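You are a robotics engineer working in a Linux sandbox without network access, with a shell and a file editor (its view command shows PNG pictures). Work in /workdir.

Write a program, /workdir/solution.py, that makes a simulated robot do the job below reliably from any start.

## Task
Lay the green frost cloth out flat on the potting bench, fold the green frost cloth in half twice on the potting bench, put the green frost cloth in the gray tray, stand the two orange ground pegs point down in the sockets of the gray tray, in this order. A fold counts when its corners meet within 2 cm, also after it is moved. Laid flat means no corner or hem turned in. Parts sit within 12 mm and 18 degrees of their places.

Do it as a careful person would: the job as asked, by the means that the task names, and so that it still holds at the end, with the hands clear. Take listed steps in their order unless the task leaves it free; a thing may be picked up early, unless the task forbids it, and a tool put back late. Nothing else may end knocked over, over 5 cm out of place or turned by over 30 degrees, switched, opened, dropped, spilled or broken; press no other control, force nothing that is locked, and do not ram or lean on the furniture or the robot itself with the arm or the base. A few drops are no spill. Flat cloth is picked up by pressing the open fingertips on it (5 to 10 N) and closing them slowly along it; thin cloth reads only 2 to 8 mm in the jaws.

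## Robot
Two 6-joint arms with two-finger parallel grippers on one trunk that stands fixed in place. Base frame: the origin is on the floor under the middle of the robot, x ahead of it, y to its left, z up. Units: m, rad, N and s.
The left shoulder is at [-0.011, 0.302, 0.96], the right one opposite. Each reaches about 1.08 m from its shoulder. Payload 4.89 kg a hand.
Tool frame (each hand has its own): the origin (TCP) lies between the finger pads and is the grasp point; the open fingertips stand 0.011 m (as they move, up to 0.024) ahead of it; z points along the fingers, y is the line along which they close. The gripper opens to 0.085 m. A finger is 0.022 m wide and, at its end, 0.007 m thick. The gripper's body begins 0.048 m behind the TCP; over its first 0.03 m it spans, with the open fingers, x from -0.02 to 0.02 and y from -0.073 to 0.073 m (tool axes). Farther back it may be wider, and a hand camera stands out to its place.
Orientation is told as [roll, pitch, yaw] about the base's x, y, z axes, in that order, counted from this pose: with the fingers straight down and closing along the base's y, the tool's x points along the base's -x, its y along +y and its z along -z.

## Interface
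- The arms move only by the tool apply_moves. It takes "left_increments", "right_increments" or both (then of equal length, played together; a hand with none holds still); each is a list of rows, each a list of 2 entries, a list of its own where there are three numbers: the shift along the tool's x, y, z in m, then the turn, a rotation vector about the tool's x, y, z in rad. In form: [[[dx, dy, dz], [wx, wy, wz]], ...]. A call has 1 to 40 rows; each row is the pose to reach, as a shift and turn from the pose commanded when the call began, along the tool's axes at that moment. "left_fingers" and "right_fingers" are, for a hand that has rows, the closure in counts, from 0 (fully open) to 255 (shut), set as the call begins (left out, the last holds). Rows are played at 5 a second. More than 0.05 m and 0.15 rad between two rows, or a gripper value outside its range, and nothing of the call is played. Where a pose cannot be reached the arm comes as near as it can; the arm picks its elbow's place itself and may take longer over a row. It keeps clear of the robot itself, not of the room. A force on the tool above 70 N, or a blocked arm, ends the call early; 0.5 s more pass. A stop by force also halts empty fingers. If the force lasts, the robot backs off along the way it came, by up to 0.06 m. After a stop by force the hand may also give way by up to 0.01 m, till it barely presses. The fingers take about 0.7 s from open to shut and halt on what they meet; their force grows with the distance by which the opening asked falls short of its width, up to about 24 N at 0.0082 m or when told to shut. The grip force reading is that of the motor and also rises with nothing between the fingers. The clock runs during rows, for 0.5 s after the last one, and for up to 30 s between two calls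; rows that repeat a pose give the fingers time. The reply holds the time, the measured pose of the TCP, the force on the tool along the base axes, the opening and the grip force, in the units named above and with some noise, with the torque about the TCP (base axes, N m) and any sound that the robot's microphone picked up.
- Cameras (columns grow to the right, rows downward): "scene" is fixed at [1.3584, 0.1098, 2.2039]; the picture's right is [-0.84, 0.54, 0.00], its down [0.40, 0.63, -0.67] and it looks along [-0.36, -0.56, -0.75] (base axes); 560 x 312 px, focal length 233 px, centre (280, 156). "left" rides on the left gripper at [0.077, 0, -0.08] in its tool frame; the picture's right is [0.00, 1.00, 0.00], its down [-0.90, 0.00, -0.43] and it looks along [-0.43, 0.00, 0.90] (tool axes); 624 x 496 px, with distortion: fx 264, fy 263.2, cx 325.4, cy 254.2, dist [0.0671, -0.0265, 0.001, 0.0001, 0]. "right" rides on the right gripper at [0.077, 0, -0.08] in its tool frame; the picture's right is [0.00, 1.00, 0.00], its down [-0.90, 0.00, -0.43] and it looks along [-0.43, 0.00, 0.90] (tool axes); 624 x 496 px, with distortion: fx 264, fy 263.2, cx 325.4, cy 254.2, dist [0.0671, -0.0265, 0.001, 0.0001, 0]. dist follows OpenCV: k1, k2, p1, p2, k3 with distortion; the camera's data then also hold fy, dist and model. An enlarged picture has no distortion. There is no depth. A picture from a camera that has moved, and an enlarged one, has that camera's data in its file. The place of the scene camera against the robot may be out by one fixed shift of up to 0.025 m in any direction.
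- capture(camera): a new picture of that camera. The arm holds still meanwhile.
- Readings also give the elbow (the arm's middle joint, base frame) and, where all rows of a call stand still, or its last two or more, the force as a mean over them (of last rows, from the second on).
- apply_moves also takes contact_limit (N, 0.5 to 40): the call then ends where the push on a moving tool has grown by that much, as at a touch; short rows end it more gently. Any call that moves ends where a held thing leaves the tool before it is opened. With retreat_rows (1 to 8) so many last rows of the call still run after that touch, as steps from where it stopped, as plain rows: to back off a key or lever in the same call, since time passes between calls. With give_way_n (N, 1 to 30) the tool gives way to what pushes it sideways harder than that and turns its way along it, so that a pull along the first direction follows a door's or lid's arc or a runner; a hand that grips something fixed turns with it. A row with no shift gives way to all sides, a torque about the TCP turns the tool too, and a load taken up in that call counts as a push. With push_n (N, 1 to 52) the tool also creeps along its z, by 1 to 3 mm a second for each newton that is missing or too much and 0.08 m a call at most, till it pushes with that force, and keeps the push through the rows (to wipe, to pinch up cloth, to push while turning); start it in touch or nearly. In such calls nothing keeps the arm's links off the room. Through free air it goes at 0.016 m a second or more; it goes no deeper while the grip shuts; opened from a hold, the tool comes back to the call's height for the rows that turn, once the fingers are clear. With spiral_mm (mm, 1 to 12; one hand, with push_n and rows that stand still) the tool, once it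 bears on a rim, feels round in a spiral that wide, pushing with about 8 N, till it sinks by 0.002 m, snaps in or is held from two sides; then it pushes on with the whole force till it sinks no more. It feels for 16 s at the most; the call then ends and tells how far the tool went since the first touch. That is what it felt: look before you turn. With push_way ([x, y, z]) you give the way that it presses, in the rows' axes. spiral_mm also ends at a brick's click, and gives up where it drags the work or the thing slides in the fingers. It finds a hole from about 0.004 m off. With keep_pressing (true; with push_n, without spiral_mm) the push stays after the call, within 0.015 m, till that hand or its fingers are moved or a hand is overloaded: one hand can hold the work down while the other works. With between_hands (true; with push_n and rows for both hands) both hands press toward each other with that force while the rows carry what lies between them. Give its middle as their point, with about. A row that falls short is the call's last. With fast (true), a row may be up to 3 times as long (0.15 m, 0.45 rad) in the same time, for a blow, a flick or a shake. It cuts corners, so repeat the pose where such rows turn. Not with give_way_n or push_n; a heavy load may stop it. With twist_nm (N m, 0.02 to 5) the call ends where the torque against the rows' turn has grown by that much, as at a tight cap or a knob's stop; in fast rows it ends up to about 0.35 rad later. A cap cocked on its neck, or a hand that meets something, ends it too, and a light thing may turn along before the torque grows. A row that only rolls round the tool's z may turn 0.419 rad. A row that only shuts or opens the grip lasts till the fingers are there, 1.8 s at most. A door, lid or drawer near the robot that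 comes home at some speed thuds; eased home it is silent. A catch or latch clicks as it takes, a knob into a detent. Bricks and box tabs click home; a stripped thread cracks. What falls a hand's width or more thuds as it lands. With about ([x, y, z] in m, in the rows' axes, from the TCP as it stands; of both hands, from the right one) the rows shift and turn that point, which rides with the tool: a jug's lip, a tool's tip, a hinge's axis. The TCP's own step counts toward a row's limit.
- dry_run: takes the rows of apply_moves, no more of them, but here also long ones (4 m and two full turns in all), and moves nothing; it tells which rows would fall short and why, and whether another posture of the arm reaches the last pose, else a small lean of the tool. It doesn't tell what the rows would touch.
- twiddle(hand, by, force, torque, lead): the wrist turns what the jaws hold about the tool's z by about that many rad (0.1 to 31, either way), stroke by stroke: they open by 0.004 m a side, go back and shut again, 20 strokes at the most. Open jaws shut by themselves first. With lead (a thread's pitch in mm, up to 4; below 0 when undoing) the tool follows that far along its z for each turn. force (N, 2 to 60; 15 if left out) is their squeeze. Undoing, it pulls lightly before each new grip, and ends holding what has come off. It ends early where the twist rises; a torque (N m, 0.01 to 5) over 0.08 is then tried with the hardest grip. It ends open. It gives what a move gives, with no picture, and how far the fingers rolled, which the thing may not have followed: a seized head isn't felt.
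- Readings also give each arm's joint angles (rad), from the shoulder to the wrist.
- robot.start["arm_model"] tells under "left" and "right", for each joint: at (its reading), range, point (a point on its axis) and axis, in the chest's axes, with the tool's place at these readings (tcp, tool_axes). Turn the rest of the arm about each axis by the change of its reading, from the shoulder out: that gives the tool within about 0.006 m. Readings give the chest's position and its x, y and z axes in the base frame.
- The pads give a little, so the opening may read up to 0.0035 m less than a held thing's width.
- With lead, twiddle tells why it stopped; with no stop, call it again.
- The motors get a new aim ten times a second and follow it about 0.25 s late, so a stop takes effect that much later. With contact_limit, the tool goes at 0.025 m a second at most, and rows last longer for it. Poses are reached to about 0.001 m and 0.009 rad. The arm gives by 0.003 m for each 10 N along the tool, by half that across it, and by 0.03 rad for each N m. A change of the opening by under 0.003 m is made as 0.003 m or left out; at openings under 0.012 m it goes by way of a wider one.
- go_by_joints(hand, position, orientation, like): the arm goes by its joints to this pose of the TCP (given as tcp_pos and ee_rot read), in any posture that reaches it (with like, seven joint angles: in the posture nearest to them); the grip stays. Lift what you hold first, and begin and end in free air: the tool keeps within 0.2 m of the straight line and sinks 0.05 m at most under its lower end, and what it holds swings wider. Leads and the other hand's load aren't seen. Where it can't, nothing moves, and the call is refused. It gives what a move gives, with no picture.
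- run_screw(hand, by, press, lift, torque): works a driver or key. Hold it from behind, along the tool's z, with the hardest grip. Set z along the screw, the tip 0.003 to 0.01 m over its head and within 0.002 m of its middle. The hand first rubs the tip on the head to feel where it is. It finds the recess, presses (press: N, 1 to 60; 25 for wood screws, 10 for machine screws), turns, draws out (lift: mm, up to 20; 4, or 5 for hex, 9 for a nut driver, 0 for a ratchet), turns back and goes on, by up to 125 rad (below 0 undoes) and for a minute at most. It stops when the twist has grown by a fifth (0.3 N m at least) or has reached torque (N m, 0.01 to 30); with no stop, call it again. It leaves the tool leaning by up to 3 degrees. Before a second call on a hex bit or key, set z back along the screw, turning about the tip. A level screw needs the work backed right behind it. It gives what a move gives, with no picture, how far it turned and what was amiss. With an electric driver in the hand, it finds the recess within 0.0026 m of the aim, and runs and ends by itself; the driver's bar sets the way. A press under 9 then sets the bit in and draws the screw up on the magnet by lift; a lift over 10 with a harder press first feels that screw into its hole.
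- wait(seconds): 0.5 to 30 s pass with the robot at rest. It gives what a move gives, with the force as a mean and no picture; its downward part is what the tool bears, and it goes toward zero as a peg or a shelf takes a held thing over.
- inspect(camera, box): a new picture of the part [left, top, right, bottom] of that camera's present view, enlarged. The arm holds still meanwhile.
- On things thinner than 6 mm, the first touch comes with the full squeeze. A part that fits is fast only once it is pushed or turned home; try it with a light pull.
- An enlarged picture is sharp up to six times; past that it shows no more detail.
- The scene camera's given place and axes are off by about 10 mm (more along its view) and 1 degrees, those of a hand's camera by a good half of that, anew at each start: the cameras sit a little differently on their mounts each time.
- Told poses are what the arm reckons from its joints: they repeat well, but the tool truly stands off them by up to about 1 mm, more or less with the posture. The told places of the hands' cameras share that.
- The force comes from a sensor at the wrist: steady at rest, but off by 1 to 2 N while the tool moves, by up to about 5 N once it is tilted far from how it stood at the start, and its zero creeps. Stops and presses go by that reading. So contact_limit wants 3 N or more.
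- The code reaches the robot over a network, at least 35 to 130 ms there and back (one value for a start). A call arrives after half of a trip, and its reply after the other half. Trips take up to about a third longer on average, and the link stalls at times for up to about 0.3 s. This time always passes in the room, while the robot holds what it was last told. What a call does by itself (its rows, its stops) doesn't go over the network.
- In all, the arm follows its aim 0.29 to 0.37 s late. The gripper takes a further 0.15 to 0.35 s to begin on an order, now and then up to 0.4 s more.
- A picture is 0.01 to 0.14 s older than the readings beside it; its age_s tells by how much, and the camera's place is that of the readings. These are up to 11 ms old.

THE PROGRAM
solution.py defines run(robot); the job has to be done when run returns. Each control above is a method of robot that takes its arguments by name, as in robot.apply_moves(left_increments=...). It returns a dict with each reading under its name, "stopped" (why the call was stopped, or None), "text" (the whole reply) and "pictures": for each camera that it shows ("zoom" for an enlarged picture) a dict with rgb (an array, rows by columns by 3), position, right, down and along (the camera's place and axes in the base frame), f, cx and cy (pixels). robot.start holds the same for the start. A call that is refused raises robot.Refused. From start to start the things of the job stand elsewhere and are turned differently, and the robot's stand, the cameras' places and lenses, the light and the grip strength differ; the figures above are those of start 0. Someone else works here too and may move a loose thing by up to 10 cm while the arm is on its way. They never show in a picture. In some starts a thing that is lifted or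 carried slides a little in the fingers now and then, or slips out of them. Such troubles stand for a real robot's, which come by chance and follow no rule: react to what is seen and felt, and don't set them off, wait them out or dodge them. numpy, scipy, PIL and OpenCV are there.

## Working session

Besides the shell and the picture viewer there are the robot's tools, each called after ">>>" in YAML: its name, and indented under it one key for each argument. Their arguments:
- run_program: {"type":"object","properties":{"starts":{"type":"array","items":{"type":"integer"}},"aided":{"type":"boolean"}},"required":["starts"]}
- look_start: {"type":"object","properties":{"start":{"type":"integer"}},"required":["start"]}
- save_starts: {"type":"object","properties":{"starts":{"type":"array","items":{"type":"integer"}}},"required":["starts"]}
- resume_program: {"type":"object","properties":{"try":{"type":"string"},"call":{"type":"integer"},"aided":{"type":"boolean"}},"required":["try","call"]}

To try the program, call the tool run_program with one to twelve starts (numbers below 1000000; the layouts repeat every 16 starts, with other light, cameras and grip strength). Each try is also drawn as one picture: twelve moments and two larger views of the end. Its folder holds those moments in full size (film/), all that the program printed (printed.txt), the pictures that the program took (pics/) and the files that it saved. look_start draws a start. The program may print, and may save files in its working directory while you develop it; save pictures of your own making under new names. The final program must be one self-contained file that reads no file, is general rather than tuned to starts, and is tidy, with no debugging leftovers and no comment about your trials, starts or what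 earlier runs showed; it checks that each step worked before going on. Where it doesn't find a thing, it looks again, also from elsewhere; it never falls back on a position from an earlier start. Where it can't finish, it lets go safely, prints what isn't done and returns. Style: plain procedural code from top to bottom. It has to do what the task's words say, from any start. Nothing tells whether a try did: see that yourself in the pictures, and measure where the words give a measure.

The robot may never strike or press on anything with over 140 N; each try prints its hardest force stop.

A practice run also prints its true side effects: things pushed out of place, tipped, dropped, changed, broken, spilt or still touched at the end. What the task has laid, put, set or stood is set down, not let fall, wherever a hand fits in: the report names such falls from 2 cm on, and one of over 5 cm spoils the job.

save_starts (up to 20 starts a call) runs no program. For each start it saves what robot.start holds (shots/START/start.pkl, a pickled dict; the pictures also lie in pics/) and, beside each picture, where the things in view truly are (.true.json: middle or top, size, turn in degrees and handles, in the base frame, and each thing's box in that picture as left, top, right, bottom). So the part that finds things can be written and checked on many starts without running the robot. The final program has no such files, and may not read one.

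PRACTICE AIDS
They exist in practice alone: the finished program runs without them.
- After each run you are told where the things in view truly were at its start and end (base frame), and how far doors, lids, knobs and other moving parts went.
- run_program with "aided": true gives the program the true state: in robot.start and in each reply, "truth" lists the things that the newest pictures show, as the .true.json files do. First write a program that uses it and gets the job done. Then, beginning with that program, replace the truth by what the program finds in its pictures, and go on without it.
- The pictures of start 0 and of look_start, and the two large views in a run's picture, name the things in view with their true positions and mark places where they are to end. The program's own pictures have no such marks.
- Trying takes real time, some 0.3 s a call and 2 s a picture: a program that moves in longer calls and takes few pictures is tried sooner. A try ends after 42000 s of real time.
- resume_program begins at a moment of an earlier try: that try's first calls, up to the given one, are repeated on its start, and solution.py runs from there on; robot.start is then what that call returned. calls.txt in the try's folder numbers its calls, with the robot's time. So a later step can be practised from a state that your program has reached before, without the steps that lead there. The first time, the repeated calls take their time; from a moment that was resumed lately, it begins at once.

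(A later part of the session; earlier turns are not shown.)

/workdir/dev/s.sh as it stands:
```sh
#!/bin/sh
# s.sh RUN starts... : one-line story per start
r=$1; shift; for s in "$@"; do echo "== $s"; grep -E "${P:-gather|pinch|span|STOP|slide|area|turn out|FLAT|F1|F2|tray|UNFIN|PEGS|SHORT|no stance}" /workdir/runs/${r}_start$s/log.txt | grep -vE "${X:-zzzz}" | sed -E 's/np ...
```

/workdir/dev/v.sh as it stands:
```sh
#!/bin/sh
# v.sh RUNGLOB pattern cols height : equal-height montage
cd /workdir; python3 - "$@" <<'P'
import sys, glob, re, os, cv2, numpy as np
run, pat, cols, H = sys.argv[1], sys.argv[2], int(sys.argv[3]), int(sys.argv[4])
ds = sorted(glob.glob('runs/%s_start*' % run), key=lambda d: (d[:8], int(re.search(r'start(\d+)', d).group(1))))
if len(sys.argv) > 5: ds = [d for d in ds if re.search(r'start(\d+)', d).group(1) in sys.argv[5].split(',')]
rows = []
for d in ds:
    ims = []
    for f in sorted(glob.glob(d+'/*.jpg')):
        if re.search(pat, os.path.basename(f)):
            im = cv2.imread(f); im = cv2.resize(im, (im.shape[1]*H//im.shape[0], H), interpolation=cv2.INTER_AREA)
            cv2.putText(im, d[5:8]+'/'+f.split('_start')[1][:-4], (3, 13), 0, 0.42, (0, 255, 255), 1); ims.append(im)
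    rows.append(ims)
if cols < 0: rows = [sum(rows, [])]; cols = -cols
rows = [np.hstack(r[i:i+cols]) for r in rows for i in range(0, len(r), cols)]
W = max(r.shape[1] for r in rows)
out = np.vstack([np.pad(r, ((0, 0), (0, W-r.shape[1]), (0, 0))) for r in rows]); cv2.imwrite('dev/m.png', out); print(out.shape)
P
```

>>> run_program:
  starts: [0,1,2,3,5,7,8,9,10,11,14,15]
  aided: true

```text
start 0: the program ran to its end; ended at 620 s after 309 calls; force stops 0; side effects: none; picture: runs/083_start0/film.png
truly, at the start (base frame, m): green frost cloth middle [0.709, -0.462, 0.825], its own corners [[0.666, -0.348, 0.801], [0.603, -0.456, 0.816], [0.807, -0.57, 0.801], [0.782, -0.418, 0.804]], 20% lying open; potting bench top [1.11, 0.11, 0.8], turned -90.0 degrees; gray tray top [0.864, -0.05, 0.817], turned -90.0 degrees; orange ground peg middle [0.637, 0.018, 0.82], turned 180.0 degrees; orange ground peg middle [0.637, -0.118, 0.82], turned 0.0 degrees
truly, at the end (base frame, m): green frost cloth middle [0.796, -0.459, 0.803], its own corners [[0.596, -0.64, 0.807], [0.916, -0.676, 0.812], [0.979, -0.243, 0.801], [0.607, -0.266, 0.801]], 87% lying open; potting bench top [1.11, 0.11, 0.8], turned -90.0 degrees; gray tray top [0.864, -0.05, 0.817], turned -90.0 degrees; orange ground peg middle [0.637, 0.018, 0.82], turned 180.0 degrees; orange ground peg middle [0.637, -0.118, 0.82], turned 0.0 degrees
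truly, parts that move: small spray bottle trigger turns from 0 (shut) to 20 (open) degrees: -0 at the start, -0 to -0 on the way, -0 at the end

start 1: the program ran to its end; ended at 625 s after 332 calls; force stops 10, the hardest at 115 N; side effects: none; picture: runs/083_start1/film.png
truly, at the start (base frame, m): green frost cloth middle [0.34, -0.665, 0.82], its own corners [[0.395, -0.575, 0.801], [0.279, -0.554, 0.814], [0.28, -0.793, 0.806], [0.451, -0.769, 0.801]], 28% lying open; potting bench top [1.04, -0.459, 0.8], turned -135.0 degrees; gray tray top [0.752, -0.399, 0.817], turned -135.0 degrees; orange ground peg middle [0.64, -0.19, 0.82], turned 135.0 degrees; orange ground peg middle [0.544, -0.286, 0.82], turned -45.0 degrees
truly, at the end (base frame, m): green frost cloth middle [0.333, -0.547, 0.784], its own corners [[0.605, -0.502, 0.801], [0.401, -0.34, 0.695], [0.124, -0.619, 0.687], [0.287, -0.819, 0.809]], 72% lying open; gray tray top [0.752, -0.399, 0.817], turned -135.0 degrees; orange ground peg middle [0.64, -0.19, 0.82], turned 135.0 degrees; orange ground peg middle [0.544, -0.286, 0.82], turned -45.0 degrees
truly, parts that move: small spray bottle trigger turns from 0 (shut) to 20 (open) degrees: -0 at the start, -0 to -0 on the way, -0 at the end

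start 2: the program ran to its end; ended at 559 s after 290 calls; force stops 0; side effects: none; picture: runs/083_start2/film.png
truly, at the start (base frame, m): green frost cloth middle [0.59, -0.19, 0.827], its own corners [[0.567, -0.079, 0.801], [0.491, -0.189, 0.806], [0.673, -0.289, 0.801], [0.718, -0.173, 0.801]], 21% lying open; potting bench top [1.01, 0.41, 0.8], turned -90.0 degrees; gray tray top [0.764, 0.25, 0.817], turned -90.0 degrees; orange ground peg middle [0.537, 0.318, 0.82], turned 180.0 degrees; orange ground peg middle [0.537, 0.182, 0.82], turned 0.0 degrees; frost kit board middle [0.712, 0.25, 0.806], turned -90.0 degrees; gray tray middle [0.751, 0.25, 0.838], turned -90.0 degrees
truly, at the end (base frame, m): green frost cloth middle [0.565, -0.104, 0.804], its own corners [[0.462, 0.005, 0.789], [0.464, -0.006, 0.8], [0.46, -0.044, 0.789], [0.46, -0.046, 0.796]], 29% lying open; potting bench top [1.01, 0.41, 0.8], turned -90.0 degrees; gray tray top [0.764, 0.25, 0.817], turned -90.0 degrees; orange ground peg middle [0.537, 0.318, 0.82], turned 180.0 degrees; orange ground peg middle [0.537, 0.182, 0.82], turned 0.0 degrees
truly, parts that move: small spray bottle trigger turns from 0 (shut) to 20 (open) degrees: -0 at the start, -0 to -0 on the way, -0 at the end

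start 3: the program ran to its end; ended at 515 s after 260 calls; force stops 0; side effects: none; picture: runs/083_start3/film.png
truly, at the start (base frame, m): green frost cloth middle [0.739, -0.207, 0.825], its own corners [[0.725, -0.098, 0.801], [0.624, -0.178, 0.813], [0.799, -0.301, 0.801], [0.792, -0.153, 0.851]], 21% lying open; potting bench top [1.06, 0.36, 0.8], turned -90.0 degrees; gray tray top [0.814, 0.2, 0.817], turned -90.0 degrees; orange ground peg middle [0.587, 0.268, 0.82], turned 180.0 degrees; orange ground peg middle [0.587, 0.132, 0.82], turned 0.0 degrees; frost kit board middle [0.762, 0.2, 0.806], turned -90.0 degrees; gray tray middle [0.801, 0.2, 0.838], turned -90.0 degrees; small spray bottle middle [0.87, -0.585, 0.912], turned 110.0 degrees
truly, at the end (base frame, m): green frost cloth middle [0.814, 0.209, 0.821], its own corners [[0.708, 0.291, 0.82], [0.708, 0.298, 0.818], [0.705, 0.287, 0.825], [0.701, 0.293, 0.819]], 26% lying open; potting bench top [1.06, 0.36, 0.8], turned -90.0 degrees; gray tray top [0.814, 0.2, 0.817], turned -90.0 degrees; orange ground peg middle [0.587, 0.268, 0.82], turned 180.0 degrees; orange ground peg middle [0.587, 0.132, 0.82], turned 0.0 degrees; gray tray middle [0.801, 0.2, 0.838], turned -90.0 degrees; frost kit board middle [0.762, 0.2, 0.806], turned -90.0 degrees; mycorrhizae pouch middle [1.059, 0.278, 0.854], turned -121.0 degrees; potting scoop middle [0.798, 0.531, 0.821], turned -96.0 degrees; pouch top middle [1.119, 0.242, 0.927]; small spray bottle trigger middle [0.88, -0.614, 0.98], turned to -0.0 degrees (shut 0.0, open 20.0); plant label middle [0.928, 0.535, 0.801], turned -90.0 degrees; small spray bottle middle [0.87, -0.585, 0.912], turned 110.0 degrees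; measuring spoon middle [1.11, 0.406, 0.804], turned -25.0 degrees
truly, parts that move: small spray bottle trigger turns from 0 (shut) to 20 (open) degrees: -0 at the start, -0 to -0 on the way, -0 at the end

start 5: the program ran to its end; ended at 484 s after 234 calls; force stops 0; side effects: none; picture: runs/083_start5/film.png
truly, at the start (base frame, m): green frost cloth middle [0.781, -0.205, 0.826], its own corners [[0.776, -0.092, 0.801], [0.669, -0.17, 0.813], [0.824, -0.338, 0.801], [0.79, -0.154, 0.869]], 18% lying open; potting bench top [1.16, 0.36, 0.8], turned -90.0 degrees; gray tray top [0.914, 0.2, 0.817], turned -90.0 degrees; orange ground peg middle [0.687, 0.268, 0.82], turned 180.0 degrees; orange ground peg middle [0.687, 0.132, 0.82], turned 0.0 degrees; frost kit board middle [0.862, 0.2, 0.806], turned -90.0 degrees
truly, at the end (base frame, m): green frost cloth middle [0.917, 0.216, 0.821], its own corners [[0.814, 0.295, 0.82], [0.808, 0.294, 0.818], [0.785, 0.271, 0.82], [0.779, 0.273, 0.818]], 27% lying open; potting bench top [1.16, 0.36, 0.8], turned -90.0 degrees; gray tray top [0.914, 0.2, 0.817], turned -90.0 degrees; orange ground peg middle [0.687, 0.268, 0.82], turned 180.0 degrees; orange ground peg middle [0.687, 0.132, 0.82], turned 0.0 degrees; gray tray middle [0.901, 0.2, 0.838], turned -90.0 degrees; frost kit board middle [0.862, 0.2, 0.806], turned -90.0 degrees; ball of twine middle [1.032, 0.443, 0.835], turned -90.0 degrees; mycorrhizae pouch middle [1.159, 0.278, 0.854], turned -121.0 degrees; pouch top middle [1.219, 0.242, 0.927]; small spray bottle trigger middle [0.98, -0.614, 0.98], turned to -0.0 degrees (shut 0.0, open 20.0); potting scoop middle [0.923, 0.543, 0.821], turned -87.0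 degrees; small spray bottle middle [0.97, -0.585, 0.912], turned 110.0 degrees; measuring spoon middle [1.21, 0.406, 0.804], turned -25.0 degrees
truly, parts that move: small spray bottle trigger turns from 0 (shut) to 20 (open) degrees: -0 at the start, -0 to -0 on the way, -0 at the end

start 7: the program ran to its end; ended at 733 s after 378 calls; force stops 0; side effects: none; picture: runs/083_start7/film.png
truly, at the start (base frame, m): green frost cloth middle [0.577, -0.203, 0.823], its own corners [[0.554, -0.091, 0.801], [0.471, -0.19, 0.806], [0.66, -0.313, 0.801], [0.695, -0.164, 0.801]], 23% lying open; gray tray top [0.714, 0.2, 0.817], turned -90.0 degrees; orange ground peg middle [0.487, 0.268, 0.82], turned 180.0 degrees; orange ground peg middle [0.487, 0.132, 0.82], turned 0.0 degrees; frost kit board middle [0.662, 0.2, 0.806], turned -90.0 degrees; gray tray middle [0.701, 0.2, 0.838], turned -90.0 degrees; small spray bottle middle [0.77, -0.585, 0.912], turned 110.0 degrees
truly, at the end (base frame, m): green frost cloth middle [0.737, -0.157, 0.809], its own corners [[0.798, -0.329, 0.813], [0.737, -0.083, 0.83], [0.685, 0.052, 0.808], [0.586, -0.298, 0.801]], 41% lying open; gray tray top [0.714, 0.2, 0.817], turned -90.0 degrees; orange ground peg middle [0.487, 0.268, 0.82], turned 180.0 degrees; orange ground peg middle [0.487, 0.132, 0.82], turned 0.0 degrees
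truly, parts that move: small spray bottle trigger turns from 0 (shut) to 20 (open) degrees: -0 at the start, -0 to -0 on the way, -0 at the end

start 8: the program ran to its end; ended at 382 s after 191 calls; force stops 0; side effects: none; picture: runs/083_start8/film.png
truly, at the start (base frame, m): green frost cloth middle [0.63, -0.073, 0.824], its own corners [[0.604, 0.037, 0.801], [0.529, -0.065, 0.811], [0.716, -0.177, 0.801], [0.753, -0.036, 0.801]], 22% lying open; potting bench top [0.96, 0.46, 0.8], turned -90.0 degrees; gray tray top [0.714, 0.3, 0.817], turned -90.0 degrees; orange ground peg middle [0.487, 0.368, 0.82], turned 180.0 degrees; orange ground peg middle [0.487, 0.232, 0.82], turned 0.0 degrees; frost kit board middle [0.662, 0.3, 0.806], turned -90.0 degrees; gray tray middle [0.701, 0.3, 0.838], turned -90.0 degrees
truly, at the end (base frame, m): green frost cloth middle [0.709, 0.313, 0.827], its own corners [[0.587, 0.375, 0.831], [0.597, 0.376, 0.818], [0.605, 0.381, 0.822], [0.607, 0.386, 0.822]], 23% lying open; potting bench top [0.96, 0.46, 0.8], turned -90.0 degrees; gray tray top [0.714, 0.3, 0.817], turned -90.0 degrees; orange ground peg middle [0.487, 0.368, 0.82], turned 180.0 degrees; orange ground peg middle [0.487, 0.232, 0.82], turned 0.0 degrees; gray tray middle [0.701, 0.3, 0.838], turned -90.0 degrees; frost kit board middle [0.662, 0.3, 0.806], turned -90.0 degrees; ball of twine middle [0.821, 0.528, 0.835], turned -81.0 degrees; mycorrhizae pouch middle [0.959, 0.378, 0.854], turned -121.0 degrees; potting scoop middle [0.702, 0.635, 0.821], turned -89.0 degrees; small spray bottle trigger middle [0.78, -0.514, 0.98], turned to -0.0 degrees (shut 0.0, open 20.0); pouch top middle [1.019, 0.342, 0.927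]; plant label middle [0.828, 0.635, 0.801], turned -90.0 degrees; small spray bottle middle [0.77, -0.485, 0.912], turned 110.0 degrees; measuring spoon middle [1.01, 0.506, 0.804], turned -25.0 degrees
truly, parts that move: small spray bottle trigger turns from 0 (shut) to 20 (open) degrees: -0 at the start, -0 to -0 on the way, -0 at the end

start 9: the program ran to its end; ended at 757 s after 368 calls; force stops 2, the hardest at 84 N; side effects: none; picture: runs/083_start9/film.png
truly, at the start (base frame, m): green frost cloth middle [0.403, -0.529, 0.823], its own corners [[0.45, -0.435, 0.801], [0.331, -0.432, 0.813], [0.396, -0.646, 0.805], [0.426, -0.566, 0.842]], 21% lying open; gray tray top [0.823, -0.328, 0.817], turned -135.0 degrees; orange ground peg middle [0.711, -0.119, 0.82], turned 135.0 degrees; orange ground peg middle [0.615, -0.216, 0.82], turned -45.0 degrees; small spray bottle middle [0.308, -0.923, 0.912], turned 65.0 degrees
truly, at the end (base frame, m): green frost cloth middle [0.479, -0.535, 0.804], its own corners [[0.225, -0.601, 0.801], [0.361, -0.725, 0.828], [0.674, -0.433, 0.836], [0.541, -0.279, 0.801]], 60% lying open; gray tray top [0.823, -0.328, 0.817], turned -135.0 degrees; orange ground peg middle [0.711, -0.119, 0.82], turned 135.0 degrees; orange ground peg middle [0.615, -0.216, 0.82], turned -45.0 degrees
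truly, parts that move: small spray bottle trigger turns from 0 (shut) to 20 (open) degrees: -0 at the start, -0 to -0 on the way, -0 at the end

start 10: the program ran to its end; ended at 733 s after 371 calls; force stops 0; side effects: frost cloth is still touched; picture: runs/083_start10/film.png
truly, at the start (base frame, m): green frost cloth middle [0.573, -0.053, 0.821], its own corners [[0.549, 0.065, 0.801], [0.452, -0.025, 0.818], [0.618, -0.193, 0.809], [0.622, -0.045, 0.819]], 26% lying open; potting bench top [0.96, 0.51, 0.8], turned -90.0 degrees; gray tray top [0.714, 0.35, 0.817], turned -90.0 degrees; orange ground peg middle [0.487, 0.418, 0.82], turned 180.0 degrees; orange ground peg middle [0.487, 0.282, 0.82], turned 0.0 degrees; frost kit board middle [0.662, 0.35, 0.806], turned -90.0 degrees; gray tray middle [0.701, 0.35, 0.838], turned -90.0 degrees; small spray bottle trigger middle [0.78, -0.464, 0.98], turned to -0.0 degrees (shut 0.0, open 20.0); small spray bottle middle [0.77, -0.435, 0.912], turned 110.0 degrees
truly, at the end (base frame, m): green frost cloth middle [0.5, -0.086, 0.802], its own corners [[0.412, 0.128, 0.829], [0.421, 0.128, 0.783], [0.428, -0.32, 0.801], [0.433, -0.308, 0.813]], 51% lying open; potting bench top [0.96, 0.51, 0.8], turned -90.0 degrees; gray tray top [0.714, 0.35, 0.817], turned -90.0 degrees; orange ground peg middle [0.487, 0.418, 0.82], turned 180.0 degrees; orange ground peg middle [0.487, 0.282, 0.82], turned 0.0 degrees; frost kit board middle [0.662, 0.35, 0.806], turned -90.0 degrees; small spray bottle trigger middle [0.78, -0.464, 0.98], turned to -0.0 degrees (shut 0.0, open 20.0); gray tray middle [0.701, 0.35, 0.838], turned -90.0 degrees; small spray bottle middle [0.77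, -0.435, 0.912], turned 110.0 degrees
truly, parts that move: small spray bottle trigger turns from 0 (shut) to 20 (open) degrees: -0 at the start, -0 to -0 on the way, -0 at the end

start 11: the program ran to its end; ended at 712 s after 347 calls; force stops 1, the hardest at 84 N; side effects: none; picture: runs/083_start11/film.png
truly, at the start (base frame, m): green frost cloth middle [0.374, -0.087, 0.828], its own corners [[0.309, 0.017, 0.801], [0.263, -0.108, 0.814], [0.476, -0.192, 0.801], [0.367, -0.023, 0.859]], 17% lying open; potting bench top [0.76, 0.46, 0.8], turned -90.0 degrees; gray tray top [0.514, 0.3, 0.817], turned -90.0 degrees; orange ground peg middle [0.287, 0.368, 0.82], turned 180.0 degrees; orange ground peg middle [0.287, 0.232, 0.82], turned 0.0 degrees; pouch top middle [0.819, 0.343, 0.927]; gray tray middle [0.501, 0.3, 0.838], turned -90.0 degrees; small spray bottle middle [0.57, -0.485, 0.912], turned 110.0 degrees; mycorrhizae pouch middle [0.759, 0.378, 0.854], turned -121.0 degrees; frost kit board middle [0.462, 0.3, 0.806], turned -90.0 degrees; ball of twine middle [0.612, 0.514, 0.835], turned -90.0 degrees; potting scoop middle [0.5, 0.57, 0.821], turned -80.0 degrees
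truly, at the end (base frame, m): green frost cloth middle [0.563, -0.113, 0.807], its own corners [[0.526, -0.332, 0.81], [0.545, -0.333, 0.801], [0.558, 0.102, 0.801], [0.548, 0.111, 0.804]], 28% lying open; potting bench top [0.76, 0.46, 0.8], turned -90.0 degrees; gray tray top [0.514, 0.3, 0.817], turned -90.0 degrees; orange ground peg middle [0.287, 0.368, 0.82], turned 180.0 degrees; orange ground peg middle [0.287, 0.232, 0.82], turned 0.0 degrees
truly, parts that move: small spray bottle trigger turns from 0 (shut) to 20 (open) degrees: -0 at the start, -0 to -0 on the way, -0 at the end

start 14: the program ran to its end; ended at 362 s after 181 calls; force stops 0; side effects: none; picture: runs/083_start14/film.png
truly, at the start (base frame, m): green frost cloth middle [0.789, -0.185, 0.828], its own corners [[0.78, -0.066, 0.801], [0.687, -0.142, 0.816], [0.849, -0.288, 0.807], [0.803, -0.12, 0.839]], 16% lying open; potting bench top [1.11, 0.41, 0.8], turned -90.0 degrees; gray tray top [0.864, 0.25, 0.817], turned -90.0 degrees; orange ground peg middle [0.637, 0.318, 0.82], turned 180.0 degrees; orange ground peg middle [0.637, 0.182, 0.82], turned 0.0 degrees; frost kit board middle [0.812, 0.25, 0.806], turned -90.0 degrees; gray tray middle [0.851, 0.25, 0.838], turned -90.0 degrees
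truly, at the end (base frame, m): green frost cloth middle [0.869, 0.265, 0.821], its own corners [[0.755, 0.341, 0.823], [0.754, 0.349, 0.823], [0.756, 0.339, 0.819], [0.756, 0.346, 0.818]], 26% lying open; potting bench top [1.11, 0.41, 0.8], turned -90.0 degrees; gray tray top [0.864, 0.25, 0.817], turned -90.0 degrees; orange ground peg middle [0.637, 0.318, 0.82], turned -180.0 degrees; orange ground peg middle [0.637, 0.182, 0.82], turned 0.0 degrees; gray tray middle [0.851, 0.25, 0.838], turned -90.0 degrees; frost kit board middle [0.812, 0.25, 0.806], turned -90.0 degrees; ball of twine middle [0.982, 0.482, 0.835], turned -89.0 degrees; mycorrhizae pouch middle [1.109, 0.328, 0.854], turned -121.0 degrees; potting scoop middle [0.847, 0.55, 0.821], turned -94.0 degrees; small spray bottle trigger middle [0.93, -0.564, 0.98], turned to -0.0 degrees (shut 0.0, open 20.0); pouch top middle [1.169, 0.293, 0.927]; plant label middle [0.975, 0.569, 0.801], turned -89.0 degrees; small spray bottle middle [0.92, -0.535, 0.912], turned 110.0 degrees; measuring spoon middle [1.16, 0.456, 0.804], turned -25.0 degrees
truly, parts that move: small spray bottle trigger turns from 0 (shut) to 20 (open) degrees: -0 at the start, -0 to -0 on the way, -0 at the end

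start 15: the program ran to its end; ended at 650 s after 319 calls; force stops 2, the hardest at 84 N; side effects: none; picture: runs/083_start15/film.png
truly, at the start (base frame, m): green frost cloth middle [0.499, -0.212, 0.826], its own corners [[0.478, -0.095, 0.801], [0.395, -0.194, 0.815], [0.569, -0.316, 0.801], [0.605, -0.175, 0.801]], 21% lying open; gray tray top [0.664, 0.25, 0.817], turned -90.0 degrees; orange ground peg middle [0.437, 0.318, 0.82], turned 180.0 degrees; orange ground peg middle [0.437, 0.182, 0.82], turned 0.0 degrees; gray tray middle [0.651, 0.25, 0.838], turned -90.0 degrees; frost kit board middle [0.612, 0.25, 0.806], turned -90.0 degrees; small spray bottle trigger middle [0.73, -0.564, 0.98], turned to -0.0 degrees (shut 0.0, open 20.0); small spray bottle middle [0.72, -0.535, 0.912], turned 110.0 degrees
truly, at the end (base frame, m): green frost cloth middle [0.669, 0.26, 0.823], its own corners [[0.557, 0.327, 0.819], [0.563, 0.347, 0.818], [0.558, 0.344, 0.823], [0.555, 0.345, 0.822]], 26% lying open; gray tray top [0.665, 0.252, 0.817], turned -90.0 degrees; orange ground peg middle [0.437, 0.318, 0.82], turned 180.0 degrees; orange ground peg middle [0.437, 0.182, 0.82], turned 0.0 degrees; gray tray middle [0.651, 0.252, 0.838], turned -90.0 degrees; frost kit board middle [0.612, 0.25, 0.806], turned -90.0 degrees; ball of twine middle [0.785, 0.48, 0.835], turned -90.0 degrees; potting scoop middle [0.652, 0.538, 0.821], turned -105.0 degrees; mycorrhizae pouch middle [0.909, 0.328, 0.854], turned -121.0 degrees; small spray bottle trigger middle [0.73, -0.564, 0.98], turned to -0.0 degrees (shut 0.0, open 20.0); pouch top middle [0.969, 0.292, 0.927]; plant label middle [0.778, 0.585, 0.801], turned -90.0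 degrees; small spray bottle middle [0.72, -0.535, 0.912], turned 110.0 degrees; measuring spoon middle [0.96, 0.456, 0.804], turned -25.0 degrees
truly, parts that move: small spray bottle trigger turns from 0 (shut) to 20 (open) degrees: -0 at the start, -0 to -0 on the way, -0 at the end
```

```bash
cd /workdir; P='gather|pinch|span|STOP|slide|area|turn out|FLAT|FOLD|F2|tray|UNFIN|SHORT|no stance|scooped|RESULT|overhang' W=90 dev/s.sh 083 0 1 2 7 9 10 11
```

```text
== 0
;15 A.20;24 R .24 k2 63;56 L .07 k0 37;65 L .24 k0 27;85 SPAN 0.512;107 R .17 k1 17;116 R .17 k1 16;130 SPAN 0.330;149 A.46;158 R .17 k2 21;167 R .2 k2 6;177 L .48 k3 54;193 SPAN 0.267;220 R .2 k1 24;237 SPAN 0.517;260 R .24 k2 24;269 SPAN 0.250;289 A.29;298 R .24 k1 72;325 (L hand): lost;325 L 0.0 k0 42;335 (L hand): lost;335 L 0.0 k0 42;351 L .24 k0 15;367 SPAN 0.469;389 R .24 k1 26;403 SPAN 0.321;423 A.40;432 R .2 k2 15;441 L .17 k3 20;453 L .17 k3 21;468 SPAN 0.355;494 R .2 k0 24;508 SPAN 0.423;527 A.67;536 R .2 k1 26;545 L .17 k2 20;556 L .2 k2 8;570 SPAN 0.416;589 A.85 gaps [5,3,12,3] dent;8 T 0.87;598 plough;600 A.85 gaps [5,3,5,3] dent;7 T 0.87;606 slide;610 A.90 gaps [1,2,4,5] dent;37 T 0.9;617 slide;620 A.86 gaps [1,2,5,5] dent;51 T 0.87;620 UNFINISHED slow
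== 1
;14 A.27;32 R .21 k3 24;64 L 0.0 k1 39;67 no stance L [-0.19464999 -0.26314764];103 L .17 k1 31;113 L .21 k1 32;136 SPAN 0.587;165 R 0.0 k2 37;180 (R hand): FORCE;180 R .21 k2 20;195 SPAN 0.442;212 A.47;225 (R hand): FORCE;231 R .23 k3 15;242 L 0.0 k0 38;252 L .17 k0 20;262 L .21 k0 18;277 SPAN 0.425;296 A.67;304 plough;307 A.67;314 slide;318 A.87 gaps [8,6,9,4] dent;39 T 0.88;324 slide;327 A.84 gaps [10,6,9,5] dent;48 T 0.85;334 slide;338 A.90 gaps [11,5,8,3] dent;26 T 0.9;351 (R hand): FORCE;351 R 0.0 k2 25;366 (R hand): FORCE;366 R .23 k2 14;377 L .23 k1 21;396 SPAN 0.411;414 A.64;424 plough;426 A.64;432 (R hand): FORCE;432 slide;436 A.66;442 (R hand): FORCE;442 slide;446 A.69;453 (R hand): FORCE;453 slide;456 A.75;465 plough;467 A.76;474 slide;478 A.85 gaps [6,12,4,7] dent;45 T 0.86;486 plough;489 A.86 gaps [5,13,4,7] dent;42 T 0.87;495 slide;498 A.84 gaps [5,12,5,5] dent;46 T 0.86;507 plough;509 A.85 gaps [6,12,4,5] dent;43 T 0.86;516 slide;519 A.89 gaps [6,12,6,5] dent;26 T 0.9;526 slide;529 A.91 gaps [6,12,6,4] dent;19 T 0.92;543 (R hand): FORCE;543 R .32 k3 14;554 L 0.0 k0 36;568 L .21 k0 18;586 SPAN 0.425;605 A.61;611 (R hand): FORCE;611 slide;615 A.65;621 (R hand): FORCE;621 slide;625 A.68;625 UNFINISHED slow
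== 2
;14 A.21;22 R .19 k2 66;51 L .17 k0 15;60 L .17 k0 21;77 SPAN 0.524;99 R .19 k1 24;113 SPAN 0.315;131 A.70;149 R .19 k2 22;158 L .17 k3 17;167 L .17 k3 16;178 (R hand): lost;178 SPAN 0.373;200 A.19;209 R .24 k3 9;262 A.35;271 R .29 k2 57;299 L .19 k0 19;315 SPAN 0.506;338 R .17 k3 12;347 R .17 k3 12;360 SPAN 0.426;378 A.78;397 R .19 k2 15;406 L .17 k1 17;416 L .17 k1 13;430 SPAN 0.440;449 A.98 gaps [4,11,5,6] dent;12 T 0.99;449 FLAT sides [378. 449. 368. 460.] gaps [4,11,5,6] dent;12 A.979;462 R 0.0 .24 k3 170;477 L 0.0 .29 k1 166;499 FOLD sides [184. 448. 187. 461.] gaps [7,0,4,5] dent;11 A.495;517 scooped .19 k0(4,1,-19) k1(-1,1,-3);526 R .24 k1 151;526 picked SPAN 0.146;533 SPAN 0.140;559 FOLD sides [212. 192. 228. 253.] gaps [3,3,2,30] dent;26 A.279;559 F2 K [[-303,-245,-11],[-301,-256,0],[-305,-294,-11],[-305,-296,-4]] max3;52 max2 51;559 RESULT False
== 7
;14 A.22;23 R .24 k2 62;54 L .09 k0 25;64 L .2 k0 11;78 SPAN 0.494;99 R .2 k1 24;114 SPAN 0.267;132 A.59;147 R .11 k2 23;167 R .2 k2 7;201 L .15 k0 23;211 L .15 k0 12;229 SPAN 0.558;251 R .24 k1 28;263 SPAN 0.335;283 A.51;301 R .2 k2 22;312 L .29 k3 24;321 (R hand): lost;321 SPAN 0.356;347 R .2 k1 38;362 SPAN 0.467;380 A.27;389 R .24 k3 24;449 A.42;458 R .15 k2 18;472 R .2 k2 17;504 L .15 k0 16;514 L .15 k0 15;533 SPAN 0.582;556 R .2 k3 6;568 SPAN 0.400;587 A.71;601 R .15 k2 22;621 R .2 k2 6;631 L .24 k1 82;642 SPAN 0.331;668 R .24 k3 40;681 SPAN 0.473;704 R 0.0123 k0 38;715 SPAN 0.337;733 A.40;733 UNFINISHED slow
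== 9
;15 A.21;36 R .33 k2 43;64 L .19 k1 24;82 SPAN 0.474;119 R .3 k3 37;139 SPAN 0.548;174 R .11 k0 23;195 R .19 k0 7;204 SPAN 0.329;224 A.46;237 (R hand): FORCE;239 R .19 k3 24;250 (L hand): lost;250 L 0.0 k2 38;261 L .15 k2 23;271 L .15 k2 16;282 SPAN 0.342;317 (R hand): lost;317 R 0.0 k1 171;334 R .11 k1 135;350 R .19 k1 90;369 SPAN 0.452;387 A.32;403 R .19 k1 77;433 L .15 k2 19;444 L .22 k2 1;459 SPAN 0.427;491 R .15 k0 17;508 (R hand): FORCE;508 R .19 k0 6;520 SPAN 0.418;539 A.28;556 R .15 k0 22;577 R .19 k0 7;610 L 0.0 k2 43;621 L 0.0 k2 43;642 L .22 k2 26;665 SPAN 0.548;701 R .3 k3 25;724 R .19 k1 13;738 SPAN 0.410;757 A.59;757 UNFINISHED slow
== 10
;13 A.25;22 R 0.0104 k0 35;57 L .32 k2 28;75 SPAN 0.497;98 R .23 k1 48;110 SPAN 0.311;128 A.28;140 R .23 k2 8;166 L .2 k0 34;181 SPAN 0.402;204 R .2 k3 25;219 SPAN 0.532;240 R .16 k2 22;250 R .12 k2 23;260 R .16 k2 14;270 SPAN 0.420;288 A.37;297 R .16 k2 18;306 R .2 k2 8;335 L .16 k0 23;345 L .2 k0 6;362 SPAN 0.551;383 R .2 k1 15;396 SPAN 0.317;414 A.26;422 R .12 k1 19;432 R .12 k1 21;441 R .29 k1 11;485 L .23 k0 25;503 SPAN 0.304;525 R .23 k2 21;544 SPAN 0.565;567 R .2 k3 24;576 SPAN 0.416;594 A.55;608 R .16 k2 23;627 R .23 k2 7;636 L .2 k1 24;649 SPAN 0.425;668 A.99 gaps [4,6,5,6] dent;7 T 1.0;668 FLAT sides [373. 451. 369. 455.] gaps [4,6,5,6] dent;7 A.991;681 R 0.0 .29 k3 161;692 L 0.0 .23 k1 156;714 FOLD sides [189. 452. 187. 461.] gaps [7,3,2,4] dent;8 A.499;733 scooped .16 k0(1,0,-15) k1(-5,25,25);733 RESULT False
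== 11
;16 A.17;29 (R hand): FORCE;35 R .19 k2 66;70 L .15 k0 23;90 L 0.0 k0 43;112 L .15 k0 23;130 L .19 k0 21;144 SPAN 0.482;176 R .19 k1 19;191 SPAN 0.256;210 A.51;228 R .19 k3 84;296 L .41 k0 104;312 SPAN 0.458;335 R .19 k0 25;338 (L hand): the arm was blocked (arm near the other arm); the commanded pose is now the;340 SHORT {'L': (([-0.27,-0.19,0.07]),([-0.26764243,-0.19487729,0.09312784,-1.74819027,0.;351 SPAN 0.131;370 A.30;390 R .3 k3 43;458 L .3 k0 79;474 SPAN 0.439;498 R .22 k0 17;509 SPAN 0.136;527 A.35;540 R .3 k0 14;601 L .3 k2 46;622 SPAN 0.447;655 R .37 k2 25;680 R .33 k0 139;692 SPAN 0.429;711 A.26;711 UNFINISHED slow
```

```bash
cd /workdir; P='gather|pinch|span|STOP|slide|area|turn out|FLAT|FOLD|F2|tray|hung|UNFIN|SHORT|no stance|scooped|RESULT|overhang' W=130 dev/s.sh 083 3 5 8 14 15; dev/v.sh 083 'over|tray' 12 170 3,5,8,14,15
```

```text
== 3
;13 A.22;26 R .16 k0 49;36 R .26 k0 26;60 L .29 k2 71;76 SPAN 0.449;98 R .16 k1 14;107 R .16 k1 13;122 SPAN 0.443;140 A.47;149 R .26 k1 101;176 L .19 k3 20;194 SPAN 0.501;215 R .26 k2 24;226 R .13 k0 23;236 R .19 k0 7;248 SPAN 0.410;266 A.69;273 slide;277 A.69;285 R .19 k1 25;295 L .16 k2 17;305 L .19 k2 7;315 SPAN 0.417;334 A.99 gaps [11,8,13,4] dent;9 T 1.0;345 plough;348 A.99 gaps [14,6,11,4] dent;9 T 1.0;357 plough;359 A.99 gaps [8,7,11,5] dent;7 T 1.0;359 FLAT sides [375. 454. 376. 455.] gaps [8,7,11,5] dent;7 A.993;372 R 0.0 .29 k1 156;384 L 0.0 .26 k3 164;407 FOLD sides [187. 456. 190. 460.] gaps [8,2,4,5] dent;7 A.497;427 scooped .26 k2(2,1,-12) k3(4,-0,-19);436 R .26 k2 164;436 picked SPAN 0.153;444 SPAN 0.152;471 FOLD sides [213. 189. 221. 187.] gaps [7,0,3,8] dent;13 A.248;471 F2 K [[-297,-264,-12],[-286,-259,-16],[-305,-266,-6],[-297,-259,-14]] max3;23 max2 20;493 scooped .38 k0(-3,1,-13) k1(-10,1,-11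) k2(5,-1,-22) k3(1,1,-26);500 hung open [[127,-104,381],[132,-98,379],[119,-111,385],[118,-106,389]];500 hung K [[127,-104,381],[132,-98,379],[119,-111,385],[118,-106,389]] max3;19 max2 18;513 tray K [[-104,91,19],[-104,98,17],[-107,87,24],[-111,93,18]] max3;13 max2 11;515 RESULT True
== 5
;15 A.18;24 R .28 k2 67;53 (L hand): lost;53 L 0.0 k0 41;67 L .24 k0 19;83 SPAN 0.510;106 R .2 k1 24;120 SPAN 0.314;139 A.69;148 R .16 k2 22;158 R .2 k2 6;167 L .16 k3 20;177 L .16 k3 14;189 SPAN 0.350;216 R .2 k0 26;230 SPAN 0.386;249 A.74;258 R .2 k1 24;268 L .12 k2 24;278 L .16 k2 16;291 SPAN 0.422;311 A.99 gaps [0,5,13,4] dent;9 T 0.99;320 plough;322 A.99 gaps [0,5,4,3] dent;9 T 0.99;322 FLAT sides [369. 445. 377. 456.] gaps [0,5,4,3] dent;9 A.989;335 R 0.0 .28 k1 168;347 L 0.0 .24 k2 170;371 FOLD sides [185. 448. 188. 461.] gaps [7,2,3,5] dent;10 A.494;391 scooped .24 k2(-8,1,-4) k3(5,-0,-11);401 R .24 k2 161;401 picked SPAN 0.161;409 SPAN 0.161;437 FOLD sides [223. 189. 248. 197.] gaps [19,2,2,20] dent;16 A.254;437 F2 K [[-298,-287,0],[-293,-292,-14],[-318,-309,-27],[-309,-303,-40]] max3;44 max2 30;462 scooped .32 k0(-8,-1,-14) k1(-3,1,-12) k2(36,-1,-21) k3(38,11,-22);469 hung open [[124,-99,381],[122,-103,378],[101,-135,373],[93,-129,364]];469 hung K [[124,-99,381],[122,-103,378],[101,-135,373],[93,-129,364]] max3;46 max2 43;482 tray K [[-98,94,20],[-104,93,18],[-127,70,20],[-133,72,18]] max3;41 max2 41;484 RESULT True
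== 8
;13 A.21;22 R .19 k3 24;51 L .15 k1 29;60 L .15 k1 28;85 SPAN 0.590;106 R .12 k2 23;116 R .19 k2 8;128 SPAN 0.421;146 A.77;165 R .19 k3 10;174 L .15 k0 20;184 L .15 k0 6;195 SPAN 0.417;214 A.99 gaps [12,4,9,5] dent;10 T 1.0;223 plough;225 A.99 gaps [5,5,10,5] dent;11 T 1.0;225 FLAT sides [373. 449. 382. 456.] gaps [5,5,10,5] dent;11 A.989;238 R 0.0 .25 k3 169;253 L 0.0 .25 k1 163;276 FOLD sides [175. 446. 180. 457.] gaps [1,2,3,3] dent;15 A.490;296 scooped .25 k0(2,1,-10) k1(5,0,-17);305 (R hand): lost;305 R .25 k0 159;305 picked SPAN 0.150;314 SPAN 0.154;337 SHORT the arm would meet the ro;340 FOLD sides [195. 190. 211. 190.] gaps [3,5,1,1] dent;14 A.233;340 F2 K [[-315,-278,-25],[-300,-274,-33],[-300,-273,-12],[-300,-267,-8]] max3;26 max2 19;361 scooped .43 k0(17,16,-24) k1(-0,2,-5) k2(4,1,-16) k3(-5,1,-15);368 hung open [[104,-122,397],[130,-108,377],[126,-112,387],[131,-105,386]];368 hung K [[104,-122,397],[130,-108,377],[126,-112,387],[131,-105,386]] max3;36 max2 32;380 tray K [[-125,74,31],[-115,75,18],[-106,80,22],[-104,85,22]] max3;25 max2 23;382 RESULT True
== 14
;14 A.16;23 R .19 k3 62;52 L .19 k1 17;70 SPAN 0.508;92 R .15 k2 22;102 R .19 k2 6;114 SPAN 0.429;133 A.78;142 R .15 k3 18;152 R .15 k3 18;161 L .15 k0 18;171 L .19 k0 6;183 SPAN 0.431;203 A.99 gaps [3,3,5,5] dent;10 T 1.0;203 FLAT sides [374. 447. 376. 456.] gaps [3,3,5,5] dent;10 A.986;216 R 0.0 .3 k2 168;230 L 0.0 .3 k0 170;254 FOLD sides [178. 450. 188. 457.] gaps [2,3,4,4] dent;10 A.490;273 scooped .22 k0(4,0,-20) k1(4,0,-23);282 R .19 k0 165;282 picked SPAN 0.149;292 SPAN 0.151;318 FOLD sides [224. 193. 217. 191.] gaps [7,2,4,7] dent;9 A.250;318 F2 K [[-310,-255,-7],[-307,-247,-6],[-301,-258,-10],[-300,-250,-12]] max3;13 max2 13;340 scooped .41 k0(3,-0,-24) k1(-5,0,-25) k2(2,1,-14) k3(-5,2,-16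);348 hung open [[117,-109,387],[118,-101,391],[122,-107,380],[124,-102,382]];348 hung K [[117,-109,387],[118,-101,391],[122,-107,380],[124,-102,382]] max3;13 max2 10;360 tray K [[-108,91,23],[-109,99,23],[-107,89,19],[-107,96,18]] max3;11 max2 10;362 RESULT True
== 15
;15 A.21;24 R .19 k3 24;53 L .3 k1 83;69 SPAN 0.503;93 R .11 k2 22;103 R .15 k2 7;116 SPAN 0.423;135 A.47;145 R .22 k2 52;173 L 0.0 k0 47;184 L .15 k0 23;194 L .15 k0 7;207 SPAN 0.491;231 R .22 k1 32;244 SPAN 0.309;262 A.73;278 (R hand): FORCE;278 R .11 k2 22;295 R .15 k2 21;305 L .19 k3 12;317 SPAN 0.362;344 R .11 k0 22;354 R .15 k0 5;367 SPAN 0.406;386 A.79;406 (R hand): FORCE;406 R .3 k1 28;426 L .15 k2 19;447 L .19 k2 9;458 SPAN 0.409;477 A.98 gaps [9,5,24,2] dent;17 T 0.99;486 plough;489 area 1.00 gaps [6,4,7,2] dent;6 T 1.0;489 FLAT sides [373. 453. 376. 452.] gaps [6,4,7,2] dent;6 A.996;499 R 0.0 .22 k1 154;514 L 0.0 .3 k3 165;538 FOLD sides [179. 456. 190. 460.] gaps [2,2,5,4] dent;11 A.503;558 scooped .22 k2(-1,0,-16) k3(4,-1,-16);568 R .22 k2 160;568 picked SPAN 0.151;576 SPAN 0.150;601 SHORT the arm would meet the ro;604 FOLD sides [229. 189. 211. 191.] gaps [14,1,2,9] dent;11 A.250;604 F2 K [[-308,-273,-15],[-292,-253,-18],[-313,-259,-4],[-311,-253,-4]] max3;26 max2 26;628 scooped .37 k0(16,0,-10) k1(-11,1,-11) k2(5,-1,-26) k3(1,1,-25);635 hung open [[121,-121,378],[138,-100,381],[128,-114,394],[128,-110,395]];635 hung K [[121,-121,378],[138,-100,381],[128,-114,394],[128,-110,395]] max3;27 max2 27;648 tray K [[-106,77,19],[-100,97,18],[-105,94,23],[-108,95,22]] max3;21 max2 21;650 RESULT True
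(850, 2194, 3)
```

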